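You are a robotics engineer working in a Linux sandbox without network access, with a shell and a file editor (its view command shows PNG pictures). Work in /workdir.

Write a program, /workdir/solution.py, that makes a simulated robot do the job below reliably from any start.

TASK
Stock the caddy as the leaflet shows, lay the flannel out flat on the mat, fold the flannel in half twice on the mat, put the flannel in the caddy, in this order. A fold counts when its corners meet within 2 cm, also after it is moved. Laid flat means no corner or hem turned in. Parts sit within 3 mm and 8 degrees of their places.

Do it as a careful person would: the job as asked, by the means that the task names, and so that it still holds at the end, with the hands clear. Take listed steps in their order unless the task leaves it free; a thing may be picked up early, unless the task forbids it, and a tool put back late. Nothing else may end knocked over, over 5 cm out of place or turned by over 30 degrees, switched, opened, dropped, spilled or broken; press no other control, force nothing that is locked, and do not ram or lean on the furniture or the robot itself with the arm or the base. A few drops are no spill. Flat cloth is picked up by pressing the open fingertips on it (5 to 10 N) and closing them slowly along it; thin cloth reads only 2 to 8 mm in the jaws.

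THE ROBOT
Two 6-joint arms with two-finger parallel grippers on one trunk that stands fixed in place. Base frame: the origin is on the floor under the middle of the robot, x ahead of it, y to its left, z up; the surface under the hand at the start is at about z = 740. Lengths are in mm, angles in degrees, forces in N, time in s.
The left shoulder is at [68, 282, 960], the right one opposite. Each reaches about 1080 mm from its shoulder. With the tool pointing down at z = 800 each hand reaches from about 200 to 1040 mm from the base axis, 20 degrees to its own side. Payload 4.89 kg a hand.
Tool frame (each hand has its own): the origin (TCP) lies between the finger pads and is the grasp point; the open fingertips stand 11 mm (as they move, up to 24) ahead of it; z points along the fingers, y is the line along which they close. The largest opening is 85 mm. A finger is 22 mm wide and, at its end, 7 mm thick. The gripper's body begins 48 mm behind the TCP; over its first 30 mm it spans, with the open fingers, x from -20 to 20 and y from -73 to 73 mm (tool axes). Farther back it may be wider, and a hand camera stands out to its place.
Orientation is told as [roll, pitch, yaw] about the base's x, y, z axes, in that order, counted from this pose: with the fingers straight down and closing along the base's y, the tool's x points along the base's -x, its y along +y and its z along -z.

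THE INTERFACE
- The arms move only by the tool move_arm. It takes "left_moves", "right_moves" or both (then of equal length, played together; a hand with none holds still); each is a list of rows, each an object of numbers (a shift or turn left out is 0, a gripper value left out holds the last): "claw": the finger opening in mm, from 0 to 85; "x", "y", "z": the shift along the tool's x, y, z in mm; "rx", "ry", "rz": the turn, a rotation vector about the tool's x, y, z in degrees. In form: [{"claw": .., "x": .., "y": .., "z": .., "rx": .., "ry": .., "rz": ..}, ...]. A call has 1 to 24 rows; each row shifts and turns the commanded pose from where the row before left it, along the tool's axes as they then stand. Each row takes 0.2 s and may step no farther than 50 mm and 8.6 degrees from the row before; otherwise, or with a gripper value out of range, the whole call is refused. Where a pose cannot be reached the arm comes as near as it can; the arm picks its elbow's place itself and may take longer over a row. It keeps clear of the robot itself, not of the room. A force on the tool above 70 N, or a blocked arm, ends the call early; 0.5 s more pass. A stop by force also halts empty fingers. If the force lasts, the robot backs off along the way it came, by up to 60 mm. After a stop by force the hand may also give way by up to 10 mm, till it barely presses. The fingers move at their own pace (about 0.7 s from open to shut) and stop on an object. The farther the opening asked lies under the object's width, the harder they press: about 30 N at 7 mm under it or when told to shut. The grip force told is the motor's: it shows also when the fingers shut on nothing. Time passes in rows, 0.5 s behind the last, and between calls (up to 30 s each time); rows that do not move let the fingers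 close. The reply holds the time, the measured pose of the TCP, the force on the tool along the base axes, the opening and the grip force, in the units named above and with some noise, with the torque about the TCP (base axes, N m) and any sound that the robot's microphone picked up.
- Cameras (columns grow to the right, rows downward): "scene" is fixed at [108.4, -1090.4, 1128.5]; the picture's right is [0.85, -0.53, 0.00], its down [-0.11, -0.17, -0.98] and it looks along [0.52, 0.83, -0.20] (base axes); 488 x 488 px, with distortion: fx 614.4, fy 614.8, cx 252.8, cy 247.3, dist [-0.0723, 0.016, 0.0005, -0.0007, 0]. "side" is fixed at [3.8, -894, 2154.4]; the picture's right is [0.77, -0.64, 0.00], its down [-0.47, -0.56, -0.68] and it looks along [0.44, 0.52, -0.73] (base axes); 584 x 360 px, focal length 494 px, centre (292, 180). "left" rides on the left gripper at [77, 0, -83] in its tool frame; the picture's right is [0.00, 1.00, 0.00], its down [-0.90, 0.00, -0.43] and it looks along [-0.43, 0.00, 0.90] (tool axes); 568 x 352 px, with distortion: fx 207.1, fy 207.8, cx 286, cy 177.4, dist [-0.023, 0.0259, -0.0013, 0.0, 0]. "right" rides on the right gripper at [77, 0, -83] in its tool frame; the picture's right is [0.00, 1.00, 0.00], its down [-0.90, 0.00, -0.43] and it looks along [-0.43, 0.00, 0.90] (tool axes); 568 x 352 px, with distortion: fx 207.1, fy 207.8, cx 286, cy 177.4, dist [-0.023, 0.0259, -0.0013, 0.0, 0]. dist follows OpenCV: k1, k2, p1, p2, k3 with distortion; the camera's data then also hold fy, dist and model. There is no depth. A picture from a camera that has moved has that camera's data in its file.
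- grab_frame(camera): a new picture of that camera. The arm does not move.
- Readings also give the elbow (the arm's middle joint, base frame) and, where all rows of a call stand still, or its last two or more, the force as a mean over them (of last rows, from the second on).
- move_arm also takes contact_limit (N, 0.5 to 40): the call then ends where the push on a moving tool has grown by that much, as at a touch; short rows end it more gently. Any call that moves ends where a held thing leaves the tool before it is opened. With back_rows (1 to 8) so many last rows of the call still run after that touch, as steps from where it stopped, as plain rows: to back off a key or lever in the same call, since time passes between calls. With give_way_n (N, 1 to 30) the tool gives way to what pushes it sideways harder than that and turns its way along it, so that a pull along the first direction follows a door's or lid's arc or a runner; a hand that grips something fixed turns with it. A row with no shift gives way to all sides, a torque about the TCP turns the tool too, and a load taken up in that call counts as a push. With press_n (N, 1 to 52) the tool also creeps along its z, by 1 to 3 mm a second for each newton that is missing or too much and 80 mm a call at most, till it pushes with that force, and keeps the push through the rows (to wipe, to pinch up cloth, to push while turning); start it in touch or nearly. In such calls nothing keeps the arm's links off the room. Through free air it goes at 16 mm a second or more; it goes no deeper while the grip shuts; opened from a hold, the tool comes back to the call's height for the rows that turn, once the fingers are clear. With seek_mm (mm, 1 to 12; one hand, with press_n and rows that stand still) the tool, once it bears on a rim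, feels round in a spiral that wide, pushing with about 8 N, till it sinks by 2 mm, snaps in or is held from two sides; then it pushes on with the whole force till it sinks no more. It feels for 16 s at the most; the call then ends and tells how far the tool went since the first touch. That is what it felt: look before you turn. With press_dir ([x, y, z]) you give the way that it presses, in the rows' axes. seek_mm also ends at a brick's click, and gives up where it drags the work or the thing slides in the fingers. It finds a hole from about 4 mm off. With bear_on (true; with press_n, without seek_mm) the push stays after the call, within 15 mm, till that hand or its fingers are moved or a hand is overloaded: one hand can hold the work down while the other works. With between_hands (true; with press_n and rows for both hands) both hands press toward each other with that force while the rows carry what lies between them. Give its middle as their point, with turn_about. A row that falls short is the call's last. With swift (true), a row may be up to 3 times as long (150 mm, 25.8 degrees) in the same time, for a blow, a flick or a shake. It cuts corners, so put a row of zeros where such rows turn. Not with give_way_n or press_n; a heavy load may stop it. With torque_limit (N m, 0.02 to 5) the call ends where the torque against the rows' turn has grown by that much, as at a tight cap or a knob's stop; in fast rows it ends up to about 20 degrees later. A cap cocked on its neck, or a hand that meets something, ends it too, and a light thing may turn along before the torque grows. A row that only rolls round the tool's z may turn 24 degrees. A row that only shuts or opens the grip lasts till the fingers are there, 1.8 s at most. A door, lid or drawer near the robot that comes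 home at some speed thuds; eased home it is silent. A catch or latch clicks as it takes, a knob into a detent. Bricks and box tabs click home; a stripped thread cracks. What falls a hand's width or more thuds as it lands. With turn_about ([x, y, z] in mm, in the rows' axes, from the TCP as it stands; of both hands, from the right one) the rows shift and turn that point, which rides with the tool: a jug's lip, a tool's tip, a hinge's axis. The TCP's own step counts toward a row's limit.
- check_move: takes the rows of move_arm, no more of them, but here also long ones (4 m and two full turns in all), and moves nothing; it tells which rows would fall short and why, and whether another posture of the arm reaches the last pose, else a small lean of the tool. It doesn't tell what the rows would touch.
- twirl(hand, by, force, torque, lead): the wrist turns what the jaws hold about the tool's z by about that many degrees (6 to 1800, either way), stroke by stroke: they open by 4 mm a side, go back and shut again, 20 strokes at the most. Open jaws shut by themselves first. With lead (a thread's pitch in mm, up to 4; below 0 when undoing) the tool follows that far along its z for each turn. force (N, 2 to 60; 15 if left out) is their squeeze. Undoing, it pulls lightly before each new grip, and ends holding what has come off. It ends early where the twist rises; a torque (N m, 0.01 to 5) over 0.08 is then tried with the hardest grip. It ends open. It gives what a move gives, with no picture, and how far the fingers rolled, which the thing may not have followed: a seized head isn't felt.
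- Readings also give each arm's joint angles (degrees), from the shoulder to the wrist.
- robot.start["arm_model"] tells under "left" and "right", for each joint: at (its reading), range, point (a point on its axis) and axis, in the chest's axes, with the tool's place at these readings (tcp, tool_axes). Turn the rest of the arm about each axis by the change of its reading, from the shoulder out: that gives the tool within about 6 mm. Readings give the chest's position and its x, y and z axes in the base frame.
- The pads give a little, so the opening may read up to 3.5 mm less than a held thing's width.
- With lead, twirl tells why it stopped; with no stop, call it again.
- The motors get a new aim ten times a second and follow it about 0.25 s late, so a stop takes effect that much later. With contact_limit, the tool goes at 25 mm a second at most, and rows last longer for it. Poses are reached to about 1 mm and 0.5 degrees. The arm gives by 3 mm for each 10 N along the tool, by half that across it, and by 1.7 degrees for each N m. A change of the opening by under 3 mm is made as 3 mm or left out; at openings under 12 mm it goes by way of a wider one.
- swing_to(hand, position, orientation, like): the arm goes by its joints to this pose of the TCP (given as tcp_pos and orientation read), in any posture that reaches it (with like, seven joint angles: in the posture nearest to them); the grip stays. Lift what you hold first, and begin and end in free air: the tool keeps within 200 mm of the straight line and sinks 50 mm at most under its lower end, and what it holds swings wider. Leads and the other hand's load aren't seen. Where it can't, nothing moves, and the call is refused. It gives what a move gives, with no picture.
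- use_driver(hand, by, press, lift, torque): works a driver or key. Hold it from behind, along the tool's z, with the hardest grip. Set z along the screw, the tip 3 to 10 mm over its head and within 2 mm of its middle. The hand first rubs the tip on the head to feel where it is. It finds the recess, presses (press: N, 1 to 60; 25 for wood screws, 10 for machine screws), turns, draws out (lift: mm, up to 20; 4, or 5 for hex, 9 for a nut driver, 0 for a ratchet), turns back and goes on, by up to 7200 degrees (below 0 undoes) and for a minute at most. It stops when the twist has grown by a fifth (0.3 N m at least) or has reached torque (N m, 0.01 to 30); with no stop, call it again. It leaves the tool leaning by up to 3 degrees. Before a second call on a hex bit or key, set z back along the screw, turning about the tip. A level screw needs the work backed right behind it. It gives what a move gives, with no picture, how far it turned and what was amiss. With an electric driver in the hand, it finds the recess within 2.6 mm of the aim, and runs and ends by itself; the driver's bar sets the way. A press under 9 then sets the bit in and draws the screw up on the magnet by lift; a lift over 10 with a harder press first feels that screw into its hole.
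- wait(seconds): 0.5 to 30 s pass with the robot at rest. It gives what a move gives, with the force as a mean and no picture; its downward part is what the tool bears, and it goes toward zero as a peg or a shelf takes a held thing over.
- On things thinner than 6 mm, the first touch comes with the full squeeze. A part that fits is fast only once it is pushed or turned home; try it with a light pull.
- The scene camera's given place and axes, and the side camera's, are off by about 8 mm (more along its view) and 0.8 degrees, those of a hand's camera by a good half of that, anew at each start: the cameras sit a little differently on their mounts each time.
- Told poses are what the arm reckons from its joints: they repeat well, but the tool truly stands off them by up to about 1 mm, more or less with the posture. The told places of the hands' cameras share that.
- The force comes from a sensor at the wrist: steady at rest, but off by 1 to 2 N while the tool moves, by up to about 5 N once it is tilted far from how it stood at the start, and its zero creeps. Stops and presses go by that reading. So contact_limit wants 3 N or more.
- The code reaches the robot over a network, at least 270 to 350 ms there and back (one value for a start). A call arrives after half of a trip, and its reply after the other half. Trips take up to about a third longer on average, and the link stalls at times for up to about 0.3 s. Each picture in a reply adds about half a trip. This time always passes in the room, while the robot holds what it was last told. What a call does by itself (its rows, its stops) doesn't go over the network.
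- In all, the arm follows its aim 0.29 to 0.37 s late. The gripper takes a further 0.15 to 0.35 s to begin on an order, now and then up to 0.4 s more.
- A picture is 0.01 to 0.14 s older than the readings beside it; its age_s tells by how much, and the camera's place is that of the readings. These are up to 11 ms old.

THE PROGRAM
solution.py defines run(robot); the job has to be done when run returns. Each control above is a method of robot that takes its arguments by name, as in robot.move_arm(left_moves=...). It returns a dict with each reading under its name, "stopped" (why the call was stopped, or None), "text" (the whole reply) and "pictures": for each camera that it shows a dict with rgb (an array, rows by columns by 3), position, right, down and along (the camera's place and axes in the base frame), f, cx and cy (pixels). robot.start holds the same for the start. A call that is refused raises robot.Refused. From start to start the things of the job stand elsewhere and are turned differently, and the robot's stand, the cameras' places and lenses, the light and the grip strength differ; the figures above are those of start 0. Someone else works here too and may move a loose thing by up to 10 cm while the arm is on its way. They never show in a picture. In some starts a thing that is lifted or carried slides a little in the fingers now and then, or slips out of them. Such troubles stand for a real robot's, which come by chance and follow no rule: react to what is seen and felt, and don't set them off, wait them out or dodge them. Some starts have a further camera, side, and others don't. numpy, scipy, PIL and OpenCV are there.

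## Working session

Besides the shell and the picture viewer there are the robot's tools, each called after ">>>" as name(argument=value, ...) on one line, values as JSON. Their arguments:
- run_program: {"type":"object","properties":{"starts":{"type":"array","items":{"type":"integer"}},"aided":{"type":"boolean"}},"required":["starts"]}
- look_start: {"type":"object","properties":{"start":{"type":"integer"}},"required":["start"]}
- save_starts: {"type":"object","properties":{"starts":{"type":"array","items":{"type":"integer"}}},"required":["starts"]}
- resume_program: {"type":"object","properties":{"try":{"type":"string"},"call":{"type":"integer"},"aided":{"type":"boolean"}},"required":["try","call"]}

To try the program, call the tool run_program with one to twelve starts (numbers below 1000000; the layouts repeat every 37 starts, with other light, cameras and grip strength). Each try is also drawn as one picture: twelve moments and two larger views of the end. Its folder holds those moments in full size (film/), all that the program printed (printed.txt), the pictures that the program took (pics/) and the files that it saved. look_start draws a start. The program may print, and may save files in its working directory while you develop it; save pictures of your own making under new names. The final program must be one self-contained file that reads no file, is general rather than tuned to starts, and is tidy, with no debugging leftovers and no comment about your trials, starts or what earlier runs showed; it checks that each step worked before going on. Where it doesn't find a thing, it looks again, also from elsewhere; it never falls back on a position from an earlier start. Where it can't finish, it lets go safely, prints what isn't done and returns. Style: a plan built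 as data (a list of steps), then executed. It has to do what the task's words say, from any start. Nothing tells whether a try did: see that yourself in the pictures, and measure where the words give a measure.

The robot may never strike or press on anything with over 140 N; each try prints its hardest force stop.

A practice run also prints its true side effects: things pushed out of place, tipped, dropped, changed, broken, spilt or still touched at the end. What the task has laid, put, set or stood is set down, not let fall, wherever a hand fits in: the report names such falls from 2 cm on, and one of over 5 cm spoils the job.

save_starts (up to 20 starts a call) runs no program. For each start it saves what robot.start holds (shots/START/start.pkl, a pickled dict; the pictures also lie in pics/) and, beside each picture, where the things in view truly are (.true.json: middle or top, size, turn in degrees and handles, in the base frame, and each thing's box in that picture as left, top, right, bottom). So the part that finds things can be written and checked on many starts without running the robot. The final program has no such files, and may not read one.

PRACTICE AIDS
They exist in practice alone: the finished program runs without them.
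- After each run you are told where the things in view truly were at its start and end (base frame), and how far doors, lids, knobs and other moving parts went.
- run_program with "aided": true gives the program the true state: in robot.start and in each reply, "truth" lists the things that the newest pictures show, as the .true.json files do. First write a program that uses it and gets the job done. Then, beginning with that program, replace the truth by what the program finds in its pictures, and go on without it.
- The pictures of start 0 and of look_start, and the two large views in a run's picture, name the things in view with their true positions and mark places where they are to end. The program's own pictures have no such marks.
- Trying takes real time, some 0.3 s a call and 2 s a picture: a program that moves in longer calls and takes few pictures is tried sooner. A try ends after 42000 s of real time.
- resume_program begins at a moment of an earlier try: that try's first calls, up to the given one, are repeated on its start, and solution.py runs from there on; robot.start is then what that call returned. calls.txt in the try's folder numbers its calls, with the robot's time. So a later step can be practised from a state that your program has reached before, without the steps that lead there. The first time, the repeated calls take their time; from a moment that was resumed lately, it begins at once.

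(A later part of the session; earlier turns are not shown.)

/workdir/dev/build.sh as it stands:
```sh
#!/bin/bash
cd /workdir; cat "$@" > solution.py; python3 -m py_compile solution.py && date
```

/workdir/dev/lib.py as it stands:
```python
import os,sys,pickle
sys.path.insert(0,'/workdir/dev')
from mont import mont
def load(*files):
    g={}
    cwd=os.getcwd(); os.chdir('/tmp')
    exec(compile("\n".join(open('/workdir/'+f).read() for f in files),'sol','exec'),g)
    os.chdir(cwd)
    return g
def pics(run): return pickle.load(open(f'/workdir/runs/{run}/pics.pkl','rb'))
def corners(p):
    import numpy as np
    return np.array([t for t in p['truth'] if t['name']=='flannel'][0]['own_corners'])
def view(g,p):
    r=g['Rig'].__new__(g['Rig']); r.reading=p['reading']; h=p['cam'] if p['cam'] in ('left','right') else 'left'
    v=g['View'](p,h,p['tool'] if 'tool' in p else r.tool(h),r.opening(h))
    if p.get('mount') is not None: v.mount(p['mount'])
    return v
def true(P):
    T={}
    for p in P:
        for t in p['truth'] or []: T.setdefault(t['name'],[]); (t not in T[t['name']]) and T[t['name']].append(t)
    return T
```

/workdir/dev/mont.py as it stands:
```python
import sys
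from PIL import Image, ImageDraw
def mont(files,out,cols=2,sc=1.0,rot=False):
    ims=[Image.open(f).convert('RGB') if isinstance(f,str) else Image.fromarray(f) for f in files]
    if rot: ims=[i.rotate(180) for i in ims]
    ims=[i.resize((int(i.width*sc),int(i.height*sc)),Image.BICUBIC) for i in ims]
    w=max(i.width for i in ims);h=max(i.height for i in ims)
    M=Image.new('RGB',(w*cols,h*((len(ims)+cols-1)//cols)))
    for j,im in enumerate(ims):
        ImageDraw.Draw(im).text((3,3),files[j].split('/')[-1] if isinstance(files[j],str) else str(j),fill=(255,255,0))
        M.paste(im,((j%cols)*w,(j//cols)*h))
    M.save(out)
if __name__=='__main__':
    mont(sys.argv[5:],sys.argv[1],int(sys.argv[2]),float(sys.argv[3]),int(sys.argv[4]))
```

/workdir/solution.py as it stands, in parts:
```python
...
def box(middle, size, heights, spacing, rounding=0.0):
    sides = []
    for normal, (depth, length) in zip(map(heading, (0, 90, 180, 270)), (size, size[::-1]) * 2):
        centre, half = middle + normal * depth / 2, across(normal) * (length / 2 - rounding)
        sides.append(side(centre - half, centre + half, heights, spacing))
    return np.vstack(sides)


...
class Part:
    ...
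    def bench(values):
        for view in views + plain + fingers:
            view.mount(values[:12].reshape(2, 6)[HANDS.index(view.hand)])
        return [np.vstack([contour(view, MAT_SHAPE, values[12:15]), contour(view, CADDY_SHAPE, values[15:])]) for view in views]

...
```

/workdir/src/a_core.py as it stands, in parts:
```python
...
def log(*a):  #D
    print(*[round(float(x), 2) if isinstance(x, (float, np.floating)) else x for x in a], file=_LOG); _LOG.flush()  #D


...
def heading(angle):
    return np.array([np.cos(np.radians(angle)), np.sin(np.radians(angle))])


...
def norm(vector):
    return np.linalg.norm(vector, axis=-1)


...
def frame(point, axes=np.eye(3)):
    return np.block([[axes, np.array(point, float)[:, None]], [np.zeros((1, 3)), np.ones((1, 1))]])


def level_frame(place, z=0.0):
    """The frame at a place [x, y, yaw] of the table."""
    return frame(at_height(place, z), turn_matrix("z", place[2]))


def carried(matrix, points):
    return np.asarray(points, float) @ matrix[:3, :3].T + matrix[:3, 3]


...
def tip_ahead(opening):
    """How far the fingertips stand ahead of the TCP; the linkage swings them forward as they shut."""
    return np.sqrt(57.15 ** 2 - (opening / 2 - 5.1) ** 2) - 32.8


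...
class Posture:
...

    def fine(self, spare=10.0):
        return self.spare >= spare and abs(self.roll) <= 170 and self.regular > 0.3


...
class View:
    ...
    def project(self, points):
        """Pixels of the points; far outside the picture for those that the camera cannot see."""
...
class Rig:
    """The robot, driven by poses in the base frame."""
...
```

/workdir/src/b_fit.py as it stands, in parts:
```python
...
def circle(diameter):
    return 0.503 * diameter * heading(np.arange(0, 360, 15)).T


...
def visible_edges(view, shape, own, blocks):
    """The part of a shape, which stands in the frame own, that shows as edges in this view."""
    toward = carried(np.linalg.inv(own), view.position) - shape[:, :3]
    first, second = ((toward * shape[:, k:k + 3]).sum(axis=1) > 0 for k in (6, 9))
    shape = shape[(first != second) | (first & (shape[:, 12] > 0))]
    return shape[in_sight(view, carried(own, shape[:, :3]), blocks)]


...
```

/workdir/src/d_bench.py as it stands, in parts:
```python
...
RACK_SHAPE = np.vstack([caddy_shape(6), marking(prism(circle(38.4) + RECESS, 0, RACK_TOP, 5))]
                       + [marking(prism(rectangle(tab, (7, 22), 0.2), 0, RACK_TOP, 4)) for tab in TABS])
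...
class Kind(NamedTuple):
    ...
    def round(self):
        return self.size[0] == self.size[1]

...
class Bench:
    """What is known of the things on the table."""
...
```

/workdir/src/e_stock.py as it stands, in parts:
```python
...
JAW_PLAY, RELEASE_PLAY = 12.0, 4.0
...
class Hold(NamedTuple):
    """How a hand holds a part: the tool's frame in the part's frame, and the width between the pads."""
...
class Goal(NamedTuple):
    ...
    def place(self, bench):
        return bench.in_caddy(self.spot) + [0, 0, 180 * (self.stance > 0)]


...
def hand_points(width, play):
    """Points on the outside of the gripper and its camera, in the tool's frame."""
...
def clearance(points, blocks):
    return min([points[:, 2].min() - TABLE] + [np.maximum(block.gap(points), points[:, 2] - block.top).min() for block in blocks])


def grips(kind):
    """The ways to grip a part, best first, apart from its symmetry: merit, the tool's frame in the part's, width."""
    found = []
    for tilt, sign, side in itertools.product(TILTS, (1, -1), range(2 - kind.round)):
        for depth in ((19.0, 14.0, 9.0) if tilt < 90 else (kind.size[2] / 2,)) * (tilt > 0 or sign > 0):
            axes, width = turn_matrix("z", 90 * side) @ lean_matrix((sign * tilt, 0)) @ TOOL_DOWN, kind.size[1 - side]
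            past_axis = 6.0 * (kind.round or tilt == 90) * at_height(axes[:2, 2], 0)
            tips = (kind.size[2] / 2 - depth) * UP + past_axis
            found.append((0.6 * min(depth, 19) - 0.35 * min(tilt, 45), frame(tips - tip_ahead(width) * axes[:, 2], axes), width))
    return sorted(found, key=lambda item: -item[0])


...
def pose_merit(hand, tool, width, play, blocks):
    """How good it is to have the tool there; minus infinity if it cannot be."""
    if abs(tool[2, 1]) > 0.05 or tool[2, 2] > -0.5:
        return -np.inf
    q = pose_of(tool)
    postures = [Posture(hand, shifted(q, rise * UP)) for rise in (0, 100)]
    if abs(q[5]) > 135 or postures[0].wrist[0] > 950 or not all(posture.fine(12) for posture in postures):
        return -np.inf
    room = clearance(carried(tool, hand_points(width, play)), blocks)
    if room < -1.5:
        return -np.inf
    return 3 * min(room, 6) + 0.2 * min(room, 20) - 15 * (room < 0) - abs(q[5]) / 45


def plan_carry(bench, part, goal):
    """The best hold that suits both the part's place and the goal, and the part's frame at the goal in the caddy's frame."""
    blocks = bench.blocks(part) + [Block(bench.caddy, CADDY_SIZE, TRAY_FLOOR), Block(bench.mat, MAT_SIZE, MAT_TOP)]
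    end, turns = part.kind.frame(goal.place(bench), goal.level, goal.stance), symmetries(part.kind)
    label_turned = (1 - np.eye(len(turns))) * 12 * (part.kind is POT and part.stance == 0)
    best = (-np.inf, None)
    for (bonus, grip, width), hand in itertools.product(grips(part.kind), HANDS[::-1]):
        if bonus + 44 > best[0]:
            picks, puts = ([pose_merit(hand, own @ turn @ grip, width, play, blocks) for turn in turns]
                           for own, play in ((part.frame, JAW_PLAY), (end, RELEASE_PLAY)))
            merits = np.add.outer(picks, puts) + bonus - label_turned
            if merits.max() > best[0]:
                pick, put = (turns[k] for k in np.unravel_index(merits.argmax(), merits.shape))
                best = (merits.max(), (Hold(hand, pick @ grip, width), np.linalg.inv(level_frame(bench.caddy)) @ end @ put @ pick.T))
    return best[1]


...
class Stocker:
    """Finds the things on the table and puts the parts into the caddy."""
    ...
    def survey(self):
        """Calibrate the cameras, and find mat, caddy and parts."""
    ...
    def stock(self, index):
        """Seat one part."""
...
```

```bash
cd /workdir && python - <<'E'
import pickle
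s=pickle.load(open('shots/0/start.pkl','rb'))
print([ (j['range']) for j in s['arm_model']['right']['joints']] if 'joints' in s['arm_model']['right'] else s['arm_model']['right'])
p='/workdir/src/e_stock.py'; s=open(p).read()
s=s.replace('''            found.append((0.6 * min(depth, 19) - 0.35 * min(tilt, 45), frame(tips - tip_ahead(width) * axes[:, 2], axes), width))
    return sorted(found, key=lambda item: -item[0])
''','''            yield 0.6 * min(depth, 19), frame(tips - tip_ahead(width) * axes[:, 2], axes), width
''').replace('''width."""
    found = []
''','''width."""
''').replace("The ways to grip a part, best first, apart","The ways to grip a part, apart")
s=s.replace('''    room = clearance(carried(tool, hand_points(width, play)), blocks)
    if room < -1.5:
        return -np.inf
    return 3 * min(room, 6) + 0.2 * min(room, 20) - 15 * (room < 0) - abs(q[5]) / 45
''','''    room, tilt = clearance(np.vstack([carried(tool, hand_points(width, play)), postures[0].underside()]), blocks), norm(q[3:5])
    if room < -1.5:
        return -np.inf
    return 3 * min(room, 6) + 0.2 * min(room, 20) - 15 * (room < 0) - abs(q[5]) / 45 - 0.1 * tilt - (tilt / 18) ** 2
''')
s=s.replace('''        if bonus + 44 > best[0]:
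            picks, puts = ([pose_merit(hand, own @ turn @ grip, width, play, blocks) for turn in turns]
                           for own, play in ((part.frame, JAW_PLAY), (end, RELEASE_PLAY)))
            merits = np.add.outer(picks, puts) + bonus - label_turned
            if merits.max() > best[0]:
                pick, put = (turns[k] for k in np.unravel_index(merits.argmax(), merits.shape))
                best = (merits.max(), (Hold(hand, pick @ grip, width), np.linalg.inv(level_frame(bench.caddy)) @ end @ put @ pick.T))
''','''        puts = [bonus + pose_merit(hand, end @ turn @ grip, width, RELEASE_PLAY, blocks) for turn in turns]
        if max(puts) + 22 > best[0]:
            merits = np.add.outer([pose_merit(hand, part.frame @ turn @ grip, width, JAW_PLAY, blocks) for turn in turns], puts) - label_turned
            if merits.max() > best[0]:
                pick, put = (turns[k] for k in np.unravel_index(merits.argmax(), merits.shape))
                best = (merits.max(), (Hold(hand, pick @ grip, width), np.linalg.inv(level_frame(bench.caddy)) @ end @ put @ pick.T))
''')
s=s.replace("[0, 0, 180 * (self.stance > 0)]","[0, 0, -90 * (self.stance > 0)]")
open(p,'w').write(s)
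p='/workdir/src/a_core.py'; s=open(p).read()
s=s.replace('''    def fine(self, spare=10.0):''','''    def underside(self):
        """Points under the wrist's joints."""
        disc = np.insert(45 * heading(np.arange(0, 360, 45)).T, 2, -62, axis=1)
        return np.vstack([joint + disc for joint in (self.wrist, self.inner_wrist, self.forearm_end)])

    def fine(self, spare=10.0):''')
open(p,'w').write(s)
E
cd dev && (python t11.py > /tmp/o1 2>&1 & python t11.py 1 > /tmp/o2 2>&1; wait); grep -E "45|58|>>|NONE" /tmp/o1; cat /tmp/o2
```

```text
{'at': [8.28, 17.4, 0.0, 93.51, 110.89, 89.97, 8.29], 'range': [[-170.0, 170.0], [-95.0, 112.0], [0.0, 0.0], [2.0, 164.0], [-66.0, 273.0], [-170.0, 170.0], [-175.0, 175.0]], 'point': [[60.0, -420.0, 0.0], [40.1, -283.4, 0.0], [40.1, -283.4, 0.0], [184.8, -394.8, 405.6], [547.1, -342.0, 265.6], [528.8, -216.3, 265.6], [627.8, -201.9, 165.6]], 'axis': [[0.0, 0.0, 1.0], [-0.144, 0.9896, 0.0], [0.0, 0.0, 0.0], [-0.144, 0.9896, 0.0], [0.144, -0.9896, 0.0], [-0.9896, -0.144, 0.0003], [-0.0004, 0.0005, -1.0]], 'slides': [False, False, False, False, False, False, False], 'tcp': [627.7, -201.8, 23.6], 'tool_axes': [[-1.0, 0.0002, 0.0004], [0.0002, 1.0, 0.0005], [-0.0004, 0.0005, -1.0]]}
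1 [813. -40.] rt45/45 -50>0 | rt45/45 -125>-90 | rt16/16 15>0 | rt16/16 0>70 | rt16/16 53>70 | rt8/8 -54>60 lab-0 3
13 [813. -90.] rt24/24 30>0 | rt16/16 -79>0 | rt32/32 -45>90 | rt16/16 -2>70 | rt8/8 57>70 | rt8/8 -43>60 lab-0 3
14 [763.  60.] lt16/16 -61>90 | rt45/45 -7>90 | lt24/24 1>-90 | lt8/8 -2>-90 | lt24/24 4>-90 | rt8/8 -57>-90 lab0 4
15 [813.  60.] lt16/16 -27>-90 | rt32/32 -4>90 >> lt24/24 90>-90 | rt32/32 36>90 >> lt32/32 90>-90 | lt24/24 -81>-80 | rt24/24 -3>70 | rt16/16 -18>-130 lab-0 4
22 [763.  10.] rt24/24 59>0 | rt32/32 54>90 | rt24/24 63>90 | rt8/8 1>70 | rt8/8 -4>70 | rt8/8 45>110 lab0 3
24 [813.  10.] rt45/45 88>0 | rt16/16 17>90 >> lt32/32 -90>-90 | rt24/24 4>90 >> lt16/16 0>0 | rt24/24 2>70 | rt16/16 -3>60 | rt16/16 -95>50 lab-0 4
0 [763. -40.] NONE | rt32/58 15>-90 | rt45/45 113>0 | rt45/45 -31>70 | rt45/45 38>-70 | rt45/45 83>50 lab50 4
1 [813. -40.] rt32/32 16>90 >> rt45/45 -90>0 | rt32/58 -66>-90 | rt32/58 1>-90 | rt32/58 -51>-90 | rt32/58 12>-90 | rt45/45 83>50 lab50 3
2 [763. -40.] rt32/58 -49>-90 | rt32/58 15>0 | rt45/45 -28>0 | rt45/45 10>-80 | rt45/45 45>-70 | rt0/0 61>-90 >> rt45/45 -90>50 lab50 6
3 [ 763. -140.] rt45/45 53>0 | rt0/0 -42>-90 >> rt45/45 -90>0 | rt32/58 -1>-90 | rt45/45 -7>-70 | rt45/45 67>70 | rt45/45 54>50 lab50 4
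4 [763. -40.] rt32/58 -40>-90 | rt0/0 49>-90 >> rt32/58 90>-90 | rt32/58 9>-90 | NONE | rt45/45 -5>-70 | rt32/58 -40>-80 lab100 5
5 [763. -40.] rt32/58 -24>-90 | rt32/58 26>-90 | NONE | rt45/45 34>-80 | NONE | rt45/45 -39>50 lab50 5
6 [763.  10.] rt45/45 -98>0 | rt32/58 44>-90 | rt45/45 120>0 | rt32/58 -77>-90 | NONE | rt32/58 -44>-80 lab100 5
7 [763.  10.] rt0/0 21>-90 >> rt45/45 -90>0 | rt32/58 54>-90 | rt0/0 -18>-90 >> rt45/45 -90>0 | rt45/45 -73>70 | rt45/45 83>70 | rt45/45 19>-80 lab100 4
8 [813.  60.] rt45/45 -109>90 >> lt8/8 0>0 | rt32/58 33>-0 | lt32/58 -72>90 | rt32/58 62>-90 | rt32/58 72>-90 | rt45/45 -21>-120 lab60 3
9 [ 763. -140.] rt45/45 131>90 | rt32/58 46>-90 | rt32/32 -26>90 >> rt45/45 -90>0 | rt45/45 -21>-70 | rt45/45 -16>-70 | rt0/0 -0>-90 >> rt45/45 -90>50 lab50 6
10 [763. -40.] rt0/0 43>-90 >> rt45/45 -90>0 | rt0/0 -2>-90 >> rt45/45 -90>0 | rt32/58 -14>-90 | rt45/45 -87>70 | rt32/58 -1>80 | rt45/45 11>50 lab50 4
11 [ 763. -140.] rt32/58 103>-90 | rt45/45 -96>0 | rt45/45 -104>0 | rt45/45 -24>70 | rt45/45 41>-70 | rt0/0 82>-90 >> rt45/45 -90>50 lab50 6
12 [ 763. -140.] rt32/58 -12>-90 | rt32/58 5>-90 | rt45/45 -7>0 | rt45/45 -15>-70 | rt45/45 54>-70 | NONE 5
13 [813. -90.] rt32/58 -40>-90 | rt0/0 -7>-90 >> rt45/45 -90>0 | rt32/58 84>-90 | rt45/45 -71>70 | rt45/45 -28>90 | rt45/45 -84>50 lab50 3
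14 [763.  60.] rt32/58 -21>0 >> lt0/0 0>0 | rt32/58 -25>-90 | rt32/58 84>-90 | rt45/45 41>-80 | rt32/58 10>-80 | rt45/45 79>50 lab50 4
15 [813.  60.] rt0/0 6>90 >> lt45/45 90>0 | rt32/32 5>90 >> rt45/45 -90>0 | lt45/45 -26>90 | rt32/58 24>-90 | rt32/58 -57>80 | rt45/45 24>-120 lab60 3
16 [ 763. -140.] rt32/58 -25>-90 | rt45/45 -12>0 | rt45/45 -87>0 | rt45/45 87>70 | rt45/45 -40>-70 | rt45/45 -99>50 lab50 3
17 [763.  10.] rt32/58 45>-90 | NONE | rt32/32 19>90 >> rt45/45 -90>0 | rt45/45 -69>-80 | rt32/58 22>80 | rt45/45 -76>50 lab50 4
18 [763. -90.] rt45/45 -65>0 | rt45/45 46>0 | rt32/58 -47>-90 | rt45/45 19>-70 | rt45/45 34>-70 | rt32/58 125>50 lab50 3
19 [ 763. -140.] rt0/0 52>90 >> rt32/58 90>-90 | rt0/0 -32>-90 >> rt32/58 90>-90 | rt32/58 16>-0 | rt45/45 -64>-70 | rt45/45 -30>-70 | rt45/45 119>50 lab50 4
20 [ 763. -140.] rt45/45 -49>0 | rt45/45 28>0 | rt45/45 -81>0 | rt45/45 73>70 | NONE | rt45/45 46>-70 lab110 5
21 [763.  60.] lt32/58 -49>90 | rt45/45 -43>0 | rt32/58 -25>0 | rt45/45 -4>-80 | rt32/58 -8>-80 | rt45/45 99>50 lab50 3
22 [763.  10.] rt45/45 97>0 | rt32/58 -49>-0 | rt32/58 4>-90 | rt45/45 -56>70 | rt32/58 -2>-80 | NONE 5
23 [763. -40.] rt32/58 66>-90 | rt45/45 -68>0 | rt32/58 60>-90 | rt45/45 -15>70 | rt45/45 -27>-70 | rt32/58 89>50 lab50 4
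24 [813.  10.] rt32/58 89>-90 >> lt8/8 0>0 | rt32/58 51>-90 | NONE | rt45/45 60>70 | rt32/58 -38>80 | rt45/45 -32>-120 lab60 3
25 [813. -90.] rt32/58 22>-90 | rt32/58 -110>-90 | rt32/58 9>-90 | rt32/58 8>-90 | rt32/58 32>80 | rt45/45 -7>-120 lab60 3
26 [ 763. -140.] rt0/0 2>-90 >> rt45/45 -90>0 | rt32/58 98>-90 | rt32/58 32>-90 | rt32/58 -65>-90 | rt45/45 68>-70 | rt45/45 62>50 lab50 4
```

```bash
cd /workdir && cat > dev/exp4.py <<'E'


def run(robot):
    rig, bench = Rig(robot), Bench()
    stocker = Stocker(rig, bench)
    try:
        stocker.survey()
        for index in range(6):
            try:
                stocker.stock(index)
            except Failed as e:
                print("FAILED", e)
    finally:
        pickle.dump(_PICS, open("pics.pkl", "wb"))
E
dev/build.sh src/a_core.py src/b_fit.py src/d_bench.py src/e_stock.py dev/exp4.py && python -c "import ast;ast.parse(open('solution.py').read())"
```

```text
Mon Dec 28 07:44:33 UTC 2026
```

>>> run_program(starts=[0,1,14,15,22,24], aided=true)

```text
start 0: the program ran to its end; ended at 247 s after 153 calls; force stops 0; side effects: none; picture: runs/014_start0/film.png
truly, at the start (base frame, mm): red compound stick middle [948.0, -148.0, 771.0], turned -65.0 degrees; green compound stick middle [664.0, -268.0, 771.0], turned -72.0 degrees; white compound stick middle [961.0, -320.0, 771.0], turned -30.0 degrees; felt drum middle [656.0, -342.0, 754.0], turned 177.0 degrees; felt drum middle [773.0, -389.0, 754.0], turned -153.0 degrees; polish pot middle [752.0, -249.0, 764.0], turned 49.0 degrees; flannel middle [728.0, 316.0, 763.0], its own corners [[791.0, 393.0, 751.0], [718.0, 330.0, 743.0], [642.0, 215.0, 743.0], [773.0, 291.0, 744.0]], 18% lying open; mat top [783.0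, 305.0, 742.0], turned -90.0 degrees; caddy top [731.0, -40.0, 746.0], turned -90.0 degrees; polishing caddy middle [763.0, -40.0, 764.0], turned -90.0 degrees
truly, at the end (base frame, mm): red compound stick middle [880.0, 53.0, 779.0], turned -90.0 degrees; green compound stick middle [868.0, 17.0, 782.0], turned -90.0 degrees; white compound stick middle [879.0, -19.0, 779.0], turned 90.0 degrees; felt drum middle [879.0, -55.0, 782.0], turned 98.0 degrees; felt drum middle [880.0, -89.0, 782.0], turned 137.0 degrees; polish pot middle [880.0, -130.0, 772.0], turned -88.0 degrees; flannel middle [728.0, 316.0, 763.0], its own corners [[791.0, 393.0, 751.0], [718.0, 330.0, 743.0], [642.0, 215.0, 743.0], [773.0, 291.0, 744.0]], 18% lying open; mat top [783.0, 305.0, 742.0], turned -90.0 degrees; caddy top [729.0, -41.0, 746.0], turned -90.0 degrees; polishing caddy middle [761.0, -41.0, 764.0], turned -90.0 degrees; caddy leaflet middle [1114.0, -112.0, 873.0], turned -93.0 degrees

start 1: the program ran to its end; ended at 261 s after 154 calls; force stops 0; side effects: none; picture: runs/014_start1/film.png
truly, at the start (base frame, mm): red compound stick middle [997.0, -211.0, 771.0], turned 40.0 degrees; green compound stick middle [843.0, -218.0, 771.0], turned 55.0 degrees; white compound stick middle [751.0, -326.0, 771.0], turned 105.0 degrees; felt drum middle [999.0, -302.0, 754.0], turned 20.0 degrees; felt drum middle [736.0, -191.0, 754.0], turned 3.0 degrees; polish pot middle [859.0, -400.0, 764.0], turned 156.0 degrees; flannel middle [847.0, 331.0, 765.0], its own corners [[851.0, 435.0, 763.0], [825.0, 343.0, 743.0], [818.0, 210.0, 743.0], [904.0, 341.0, 743.0]], 18% lying open; mat top [833.0, 305.0, 742.0], turned -90.0 degrees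; caddy top [781.0, -40.0, 746.0], turned -90.0 degrees
truly, at the end (base frame, mm): red compound stick middle [928.0, 53.0, 782.0], turned 89.0 degrees; green compound stick middle [938.0, 17.0, 779.0], turned 89.0 degrees; white compound stick middle [937.0, -18.0, 779.0], turned 89.0 degrees; felt drum middle [936.0, -88.0, 782.0], turned 89.0 degrees; felt drum middle [937.0, -55.0, 782.0], turned 59.0 degrees; polish pot middle [935.0, -131.0, 772.0], turned -90.0 degrees; flannel middle [847.0, 331.0, 765.0], its own corners [[851.0, 435.0, 763.0], [825.0, 343.0, 743.0], [818.0, 210.0, 743.0], [904.0, 341.0, 743.0]], 18% lying open; mat top [833.0, 305.0, 742.0], turned -90.0 degrees; caddy top [787.0, -37.0, 746.0], turned -91.0 degrees; polishing caddy middle [819.0, -38.0, 764.0], turned -91.0 degrees; caddy leaflet middle [1171.0, -107.0, 873.0], turned -98.0 degrees

start 14: the program ran to its end; ended at 279 s after 162 calls; force stops 0; side effects: none; picture: runs/014_start14/film.png
truly, at the start (base frame, mm): red compound stick middle [765.0, -190.0, 771.0], turned 119.0 degrees; green compound stick middle [936.0, -215.0, 771.0], turned 173.0 degrees; white compound stick middle [850.0, -142.0, 771.0], turned -179.0 degrees; felt drum middle [709.0, -111.0, 754.0], turned -52.0 degrees; felt drum middle [964.0, 49.0, 754.0], turned -66.0 degrees; polish pot middle [636.0, -166.0, 764.0], turned -57.0 degrees; flannel middle [760.0, 459.0, 763.0], its own corners [[814.0, 535.0, 763.0], [750.0, 480.0, 743.0], [666.0, 360.0, 743.0], [806.0, 437.0, 743.0]], 19% lying open; mat top [783.0, 405.0, 742.0], turned -90.0 degrees; caddy top [731.0, 60.0, 746.0], turned -90.0 degrees; polishing caddy middle [763.0, 60.0, 764.0],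 turned -90.0 degrees
truly, at the end (base frame, mm): red compound stick middle [881.0, 152.0, 779.0], turned -90.0 degrees; green compound stick middle [881.0, 116.0, 779.0], turned -90.0 degrees; white compound stick middle [881.0, 80.0, 779.0], turned 90.0 degrees; felt drum middle [881.0, 44.0, 782.0], turned 38.0 degrees; felt drum middle [881.0, 11.0, 782.0], turned -163.0 degrees; polish pot middle [881.0, -32.0, 772.0], turned -90.0 degrees; flannel middle [760.0, 459.0, 763.0], its own corners [[814.0, 535.0, 763.0], [750.0, 480.0, 743.0], [666.0, 360.0, 743.0], [806.0, 437.0, 743.0]], 19% lying open; mat top [783.0, 405.0, 742.0], turned -90.0 degrees; caddy top [731.0, 59.0, 746.0], turned -90.0 degrees; polishing caddy middle [763.0, 59.0, 764.0], turned -90.0 degrees; caddy leaflet middle [1124.0, 10.0, 873.0], turned -97.0 degrees
mishap green stick 99.0

start 15: the program ran to its end; ended at 381 s after 213 calls; force stops 0; side effects: none; picture: runs/014_start15/film.png
truly, at the start (base frame, mm): red compound stick middle [814.0, -165.0, 771.0], turned 153.0 degrees; green compound stick middle [1021.0, -131.0, 771.0], turned -4.0 degrees; white compound stick middle [1009.0, -59.0, 771.0], turned 36.0 degrees; felt drum middle [827.0, -92.0, 754.0], turned -61.0 degrees; felt drum middle [858.0, -247.0, 754.0], turned 47.0 degrees; polish pot middle [734.0, -122.0, 764.0], turned 22.0 degrees; flannel middle [831.0, 416.0, 765.0], its own corners [[840.0, 521.0, 755.0], [807.0, 426.0, 743.0], [813.0, 313.0, 743.0], [891.0, 420.0, 746.0]], 17% lying open; mat top [833.0, 405.0, 742.0], turned -90.0 degrees; caddy top [781.0, 60.0, 746.0], turned -90.0 degrees; polishing caddy middle [813.0, 60.0, 764.0], turned -90.0 degrees
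truly, at the end (base frame, mm): red compound stick middle [956.0, 144.0, 778.0], turned 3.0 degrees; green compound stick middle [929.0, 122.0, 779.0], turned 91.0 degrees; white compound stick middle [929.0, 86.0, 779.0], turned 89.0 degrees; felt drum middle [928.0, 16.0, 782.0], turned -142.0 degrees; felt drum middle [928.0, 50.0, 782.0], turned 96.0 degrees; polish pot middle [928.0, -26.0, 772.0], turned -86.0 degrees; flannel middle [831.0, 416.0, 765.0], its own corners [[840.0, 521.0, 755.0], [807.0, 426.0, 743.0], [813.0, 313.0, 743.0], [891.0, 420.0, 746.0]], 17% lying open; caddy top [778.0, 64.0, 746.0], turned -90.0 degrees; polishing caddy middle [810.0, 64.0, 764.0], turned -90.0 degrees; caddy leaflet middle [1170.0, 32.0, 873.0], turned -86.0 degrees

start 22: the program ran to its end; ended at 284 s after 170 calls; force stops 0; side effects: none; picture: runs/014_start22/film.png
truly, at the start (base frame, mm): red compound stick middle [874.0, -180.0, 771.0], turned -31.0 degrees; green compound stick middle [812.0, -205.0, 771.0], turned 54.0 degrees; white compound stick middle [932.0, -219.0, 771.0], turned 63.0 degrees; felt drum middle [717.0, -195.0, 754.0], turned 131.0 degrees; felt drum middle [781.0, -280.0, 754.0], turned 156.0 degrees; polish pot middle [929.0, -160.0, 764.0], turned -155.0 degrees; flannel middle [753.0, 362.0, 762.0], its own corners [[818.0, 441.0, 753.0], [743.0, 384.0, 743.0], [687.0, 276.0, 743.0], [784.0, 315.0, 743.0]], 18% lying open; mat top [783.0, 355.0, 742.0], turned -90.0 degrees; caddy top [731.0, 10.0, 746.0], turned -90.0 degrees
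truly, at the end (base frame, mm): red compound stick middle [881.0, 99.0, 779.0], turned -91.0 degrees; green compound stick middle [880.0, 63.0, 779.0], turned 89.0 degrees; white compound stick middle [879.0, 27.0, 779.0], turned 89.0 degrees; felt drum middle [879.0, -9.0, 782.0], turned -159.0 degrees; felt drum middle [878.0, -43.0, 782.0], turned -135.0 degrees; polish pot middle [880.0, -94.0, 782.0], turned -129.0 degrees; flannel middle [753.0, 362.0, 762.0], its own corners [[818.0, 441.0, 753.0], [743.0, 384.0, 743.0], [687.0, 276.0, 743.0], [784.0, 315.0, 743.0]], 18% lying open; mat top [783.0, 355.0, 742.0], turned -90.0 degrees; caddy top [729.0, 7.0, 746.0], turned -91.0 degrees; polishing caddy middle [761.0, 7.0, 764.0], turned -91.0 degrees; caddy leaflet middle [1095.0, -61.0, 873.0], turned -92.0 degrees
mishap felt drum 153.7

start 24: the program crashed; ended at 202 s after 112 calls; force stops 0; side effects: pk green is still touched; picture: runs/014_start24/film.png
truly, at the start (base frame, mm): red compound stick middle [857.0, -243.0, 771.0], turned 178.0 degrees; green compound stick middle [985.0, -216.0, 771.0], turned -163.0 degrees; white compound stick middle [995.0, -71.0, 771.0], turned 4.0 degrees; felt drum middle [766.0, -332.0, 754.0], turned -168.0 degrees; felt drum middle [796.0, -154.0, 754.0], turned -103.0 degrees; polish pot middle [683.0, -181.0, 764.0], turned 125.0 degrees; flannel middle [881.0, 305.0, 766.0], its own corners [[908.0, 401.0, 755.0], [866.0, 321.0, 743.0], [844.0, 182.0, 743.0], [934.0, 304.0, 743.0]], 18% lying open; mat top [833.0, 355.0, 742.0], turned -90.0 degrees; caddy top [781.0, 10.0, 746.0], turned -90.0 degrees; polishing caddy middle [813.0, 10.0, 764.0], turned -90.0 degrees
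truly, at the end (base frame, mm): red compound stick middle [929.0, 104.0, 779.0], turned 90.0 degrees; green compound stick middle [760.0, 8.0, 761.0], turned -180.0 degrees; white compound stick middle [995.0, -71.0, 771.0], turned 4.0 degrees; felt drum middle [766.0, -332.0, 754.0], turned -168.0 degrees; felt drum middle [796.0, -154.0, 754.0], turned -103.0 degrees; polish pot middle [683.0, -181.0, 764.0], turned 125.0 degrees; flannel middle [881.0, 305.0, 766.0], its own corners [[908.0, 401.0, 755.0], [866.0, 321.0, 743.0], [844.0, 182.0, 743.0], [934.0, 304.0, 743.0]], 18% lying open; mat top [833.0, 355.0, 742.0], turned -90.0 degrees; caddy top [779.0, 9.0, 746.0], turned -90.0 degrees; polishing caddy middle [811.0, 10.0, 764.0], turned -90.0 degrees; caddy leaflet middle [1137.0, 13.0, 873.0], turned -95.0 degrees
mishap green stick 139.8
Traceback (most recent call last):
  File "solution.py", line 1077, in run
    stocker.stock(index)
    ~~~~~~~~~~~~~^^^^^^^
  File "solution.py", line 1060, in stock
    self.put(part, self.pick(part, hold), goal, end)
    ~~~~~~~~^^^^^^^^^^^^^^^^^^^^^^^^^^^^^^^^^^^^^^^^
  File "solution.py", line 1022, in put
    self.carry(part, hold, [at_least(rig.aim[hand], height), at_least(aim(0), height)], step=40)
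    ~~~~~~~~~~^^^^^^^^^^^^^^^^^^^^^^^^^^^^^^^^^^^^^^^^^^^^^^^^^^^^^^^^^^^^^^^^^^^^^^^^^^^^^^^^^^
  File "solution.py", line 1001, in carry
    stopped = self.rig.move({hold.hand: path}, **options)
  File "solution.py", line 286, in move
    stopped = self.send({hand: moves[first:first + size] for hand, moves in rows.items()}, **options)
  File "solution.py", line 266, in send
    self.reading = self.robot.move_arm(**{hand + "_moves": moves for hand, moves in rows.items()}, **options)
                   ~~~~~~~~~~~~~~~~~~~^^^^^^^^^^^^^^^^^^^^^^^^^^^^^^^^^^^^^^^^^^^^^^^^^^^^^^^^^^^^^^^^^^^^^^^
Refused: row 3 steps farther than a row can; nothing moved
```

```bash
cd /workdir && cat > dev/lg.sh <<'E'
#!/bin/bash
# compact stocking log
grep -E "STOCK|held|SHORT|off |caddy|check|NOT|LOST|ASTRAY|left the" runs/$1/log.txt | cut -c1-${2:-210}
E
chmod +x dev/lg.sh; dev/lg.sh 014_start0; ls runs/014_start0
```

```text
STOCK red stick [ 948.7 -147.6   24.8] 0 Goal(spot=(118.0, 94.0), level=748.0, stance=0, rim=767.7) right [ 942.6 -150.4  806.2   14.5    6.7   24.8] [874.6  54.5 814.2  16.    0.    0. ]
   held 0.86 [-0.72, 0.44, 0.03, 0.01, -0.08, -0.22]
caddy 0.85 [763.64, -39.92, -0.08]
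caddy 1.0 [764.05, -40.2, -0.01]
   held 0.82 [-1.99, 0.09, 2.72, -0.02, 1.1, 0.01]
   off [2.69, -0.14, -1.51, -1.25, 0.04, -0.25]
SHORT 18.25
   ASTRAY right [871.4  54.4 834.5  17.    0.2  -0.4] ["right joints allow a turn about the tool's z of: [150.0, -190.0]"]
SHORT 1.45
check [-3.8  0.4]
STOCK green stick [ 664.9 -268.    18.1] 0 Goal(spot=(118.0, 58.0), level=748.0, stance=0, rim=767.7) left [ 662.9 -261.9  805.6    5.   -15.2  -71.9] [882.1  24.3 813.6  -0.  -16.  -90. ]
   held 0.76 [-3.37, 0.84, 4.32, -0.02, 0.0, 1.22]
caddy 0.57 [767.04, -41.96, 0.35]
CADDY LOST
caddy 0.64 [766.96, -41.96, 0.4]
   held 0.69 [-0.26, -0.04, -0.98, 0.02, 0.27, -0.01]
   off [-2.22, 0.43, 1.46, -0.35, 0.33, -0.72]
SHORT 17.7
SHORT 17.7
caddy 0.55 [767.04, -41.86, 0.33]
   held 0.9 [-0.11, -0.12, -0.06, 0.03, 2.53, -0.01]
   off [0.03, 0.28, -2.5, -0.12, 2.59, -0.15]
SHORT 17.59
SHORT 17.59
caddy 0.5 [767.09, -41.98, 0.27]
   held 0.85 [-0.08, -0.04, -0.2, 0.03, -0.19, -0.02]
   off [0.06, 0.52, -2.65, -0.24, -0.2, 0.39]
SHORT 17.8
SHORT 17.8
NOT SEEN
check [0. 0.]
STOCK white stick [ 960.7 -319.3  240.5] 0 Goal(spot=(118.0, 22.0), level=748.0, stance=0, rim=767.7) right [ 955.1 -316.1  805.6   13.9   -7.9  -29.5] [884.9 -25.6 813.6  -0.1  16.   90.4]
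   held 0.77 [-0.82, -0.77, 0.06, 0.0, -0.32, -0.07]
caddy 0.93 [761.76, -40.25, 0.13]
caddy 0.98 [761.71, -40.49, 0.19]
   held 0.85 [-1.74, 0.0, 2.12, -0.01, 0.99, 0.0]
   off [0.17, 2.23, -1.22, -0.02, -1.28, 0.23]
SHORT -1.09
check [-0.2 -1.9]
STOCK felt drum [ 656.5 -342.1   -0. ] 0 Goal(spot=(118.0, -14.0), level=767.7, stance=0, rim=788.0) right [ 658.9 -342.1  772.6   -8.     0.    -0. ] [880.2 -56.5 800.3  -1.4   7.9 -79.8]
   held 1.0 [0.14, 0.19, 0.08, 0.0, -0.08, 0.19]
caddy 0.87 [761.74, -41.57, 0.1]
caddy 0.8 [761.69, -41.37, 0.03]
   held 0.88 [-0.12, 0.41, 0.58, 0.0, -1.75, 0.0]
   off [0.39, -0.48, -0.56, 0.34, -1.7, -0.06]
SHORT -0.07
check [-0.2  0.5]
STOCK felt drum [ 773.7 -388.5   -0. ] 0 Goal(spot=(118.0, -48.0), level=767.7, stance=0, rim=788.0) right [ 773.7 -388.5  772.8    0.     0.    -0. ] [879.7 -89.3 800.5   0.    0.  -70. ]
   held 1.0 [-0.95, 0.2, 1.43, 0.0, -0.06, -0.01]
caddy 0.84 [761.77, -41.68, 0.17]
caddy 0.94 [761.71, -41.53, 0.07]
   held 0.72 [-0.23, -0.65, -0.88, 0.01, 0.93, 0.0]
   off [-0.22, -0.55, 1.2, -0.17, 0.52, 0.08]
SHORT -0.47
check [-0.   0.5]
STOCK polish pot [ 752.7 -249.4  137.7] 0 Goal(spot=(118.0, -90.0), level=748.0, stance=0, rim=767.7) right [ 752.7 -249.4  791.9    0.     0.     7.7] [ 879.8 -131.4  799.9    0.     0.  -129.9]
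   held 0.75 [-1.01, -0.05, 1.94, 0.0, -0.15, 0.13]
caddy 0.85 [761.46, -41.08, 0.0]
caddy 0.87 [761.58, -41.51, 0.15]
   held 0.64 [-0.1, -0.02, -0.24, -0.04, 0.47, -0.0]
   off [-0.78, -0.25, 0.52, 0.28, 0.44, -0.32]
SHORT -1.7
check [0.5 1.2]
calls.txt
film
film.png
log.txt
pics
pics.pkl
printed.txt
solution.py
```

```bash
cd /workdir && grep -nE "pic|STOCK" runs/014_start0/log.txt | cut -c1-40 | awk '{printf "%s %s %s; ", $2,$3,$4} END{print ""}' | cut -c1-1500; python - <<'E'
import sys; sys.path.insert(0,'/workdir/dev')
from lib import *
import numpy as np, cv2
P=pics('014_start0')
ims=[]
for i in (16,18,23,24,25,26,27,28):
    im=P[i]['rgb'][::-1,::-1][40:290,160:410]
    im=(255*(im/255.)**0.75).astype(np.uint8)
    ims.append(cv2.resize(im,None,fx=1.8,fy=1.8,interpolation=cv2.INTER_CUBIC))
mont(ims,'/workdir/v/a.png',4)
E
```

```text
pic 0 left; pic 1 right; pic 2 left; pic 3 right; pic 4 left; pic 5 right; pic 6 left; pic 7 right; pic 8 left; pic 9 right; pic 10 left; pic 11 right; pic 12 left; pic 13 right; red stick [; pic 14 right; pic 15 right; pic 16 right; pic 17 right; pic 18 right; pic 19 right; pic 20 right; green stick [; pic 21 left; pic 22 left; pic 23 left; pic 24 left; pic 25 left; pic 26 left; pic 27 left; pic 28 left; pic 29 left; white stick [; pic 30 right; pic 31 right; pic 32 right; pic 33 right; pic 34 right; pic 35 right; pic 36 right; felt drum [; pic 37 right; pic 38 right; pic 39 right; pic 40 right; pic 41 right; pic 42 right; pic 43 right; felt drum [; pic 44 right; pic 45 right; pic 46 right; pic 47 right; pic 48 right; pic 49 right; pic 50 right; polish pot [; pic 51 right; pic 52 right; pic 53 right; pic 54 right; pic 55 right; pic 56 right; pic 57 right; 
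```

View /workdir/v/a.png

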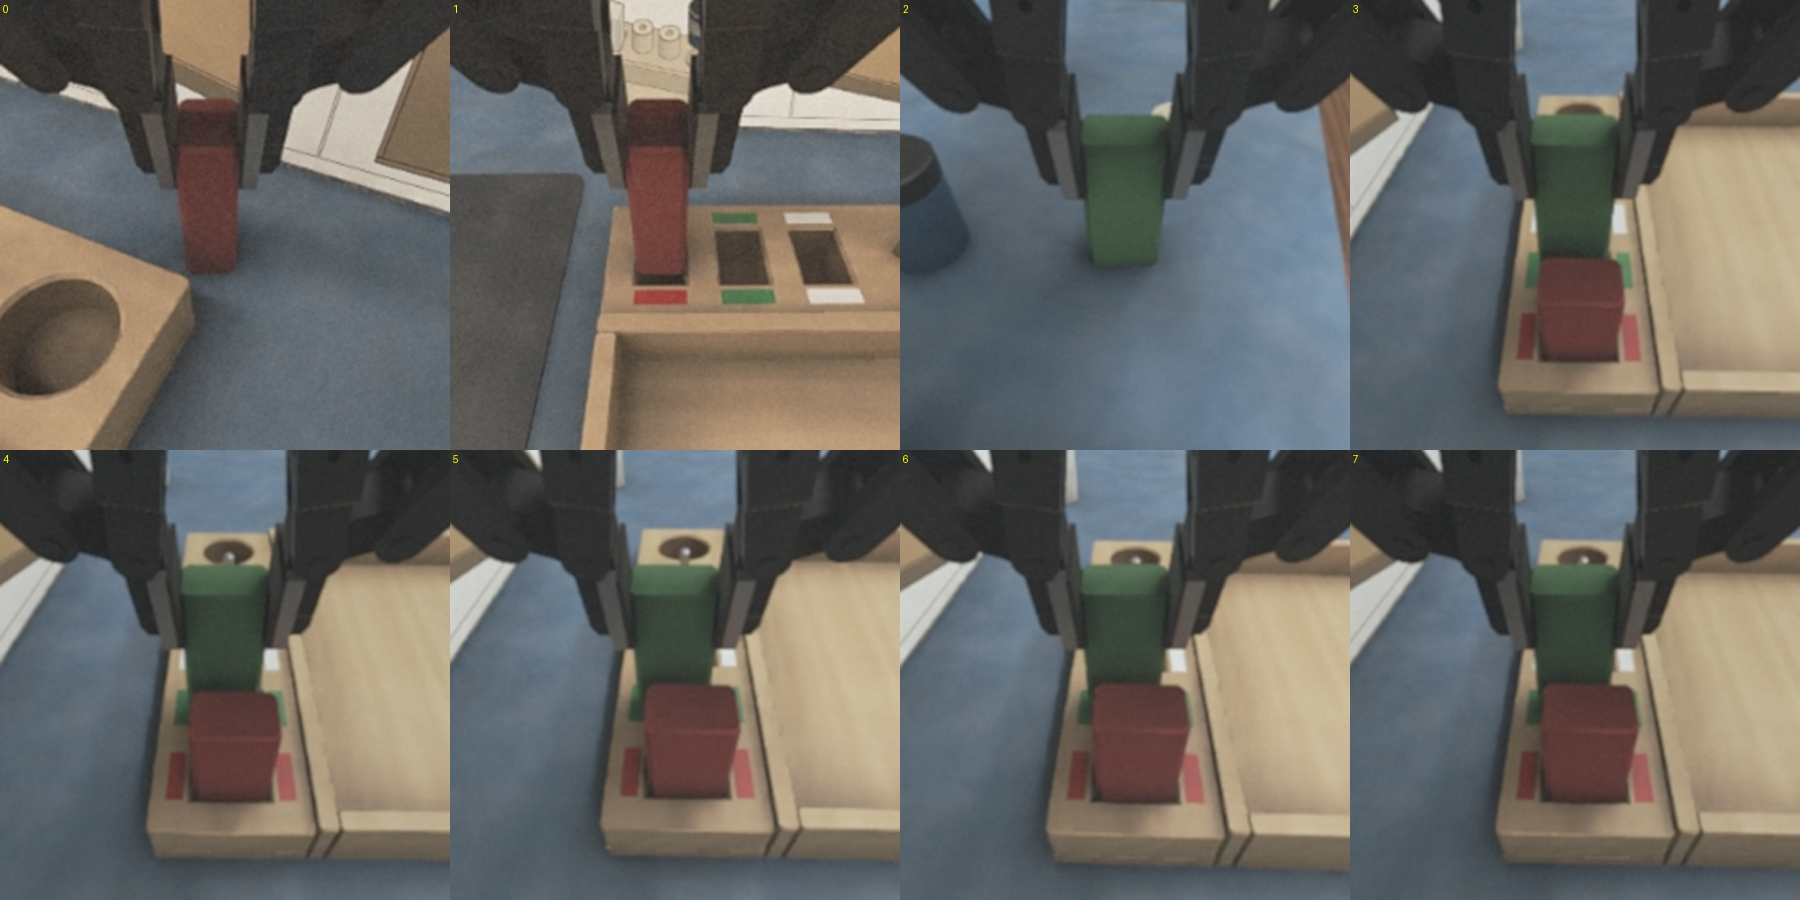

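```bash
cd /workdir && cat > dev/ov.py <<'E'
from lib import *
import numpy as np, cv2
def overlay(g,v,items,box=(40,290,160,410),sc=3.2,gamma=0.75):
    """items: list of (points3d, colour)"""
    im=(255*(v.rgb/255.)**gamma).astype(np.uint8)
    big=cv2.resize(im,None,fx=sc,fy=sc,interpolation=cv2.INTER_CUBIC)
    for pts,c in items:
        for u in v.project(pts):
            cv2.circle(big,tuple(int(round(x*16)) for x in (u+0.5)*sc-0.5),22,c,-1,cv2.LINE_AA,4)
    big=big[::-1,::-1]
    return np.ascontiguousarray(big[int(box[0]*sc):int(box[1]*sc),int(box[2]*sc):int(box[3]*sc)])
E
cd dev; cat > t12.py <<'E'
from ov import *
g=load('src/a_core.py','src/b_fit.py','src/d_bench.py'); globals().update(g)
P=pics('014_start0')
ims=[]
for i,c in ((24,(767.04,-41.96,0.35)),(24,(762,-40.3,0))):
    v=view(g,P[i]); own=level_frame(np.array(c))
    print([ (t['name'],t['centre']) for t in P[i]['truth'] if 'centre' in t])
    ims.append(overlay(g,v,[(carried(own,visible_edges(v,RACK_SHAPE,own,[])[:,:3]),(0,255,255))],box=(60,300,170,440)))
mont(ims,'/workdir/v/a.png',2)
E
python t12.py; grep calib ../runs/014_start0/log.txt
```

```text
[('red compound stick', [879.0, 54.0, 779.0]), ('green compound stick', [882.0, 21.0, 818.0]), ('white compound stick', [961.0, -320.0, 771.0]), ('felt drum', [656.0, -342.0, 754.0]), ('felt drum', [773.0, -389.0, 754.0]), ('polish pot', [752.0, -249.0, 764.0]), ('flannel', [728.0, 316.0, 763.0]), ('polishing caddy', [761.0, -41.0, 764.0]), ('caddy leaflet', [1114.0, -112.0, 873.0])]
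[('red compound stick', [879.0, 54.0, 779.0]), ('green compound stick', [882.0, 21.0, 818.0]), ('white compound stick', [961.0, -320.0, 771.0]), ('felt drum', [656.0, -342.0, 754.0]), ('felt drum', [773.0, -389.0, 754.0]), ('polish pot', [752.0, -249.0, 764.0]), ('flannel', [728.0, 316.0, 763.0]), ('polishing caddy', [761.0, -41.0, 764.0]), ('caddy leaflet', [1114.0, -112.0, 873.0])]
calibration 0.92 [1.74, 0.27, -5.05, -0.08, 0.12, 0.13, -3.4, -1.95, -1.79, 0.31, -0.09, -0.09, 782.97, 303.61, 0.04, 763.33, -39.59, 0.04]
```

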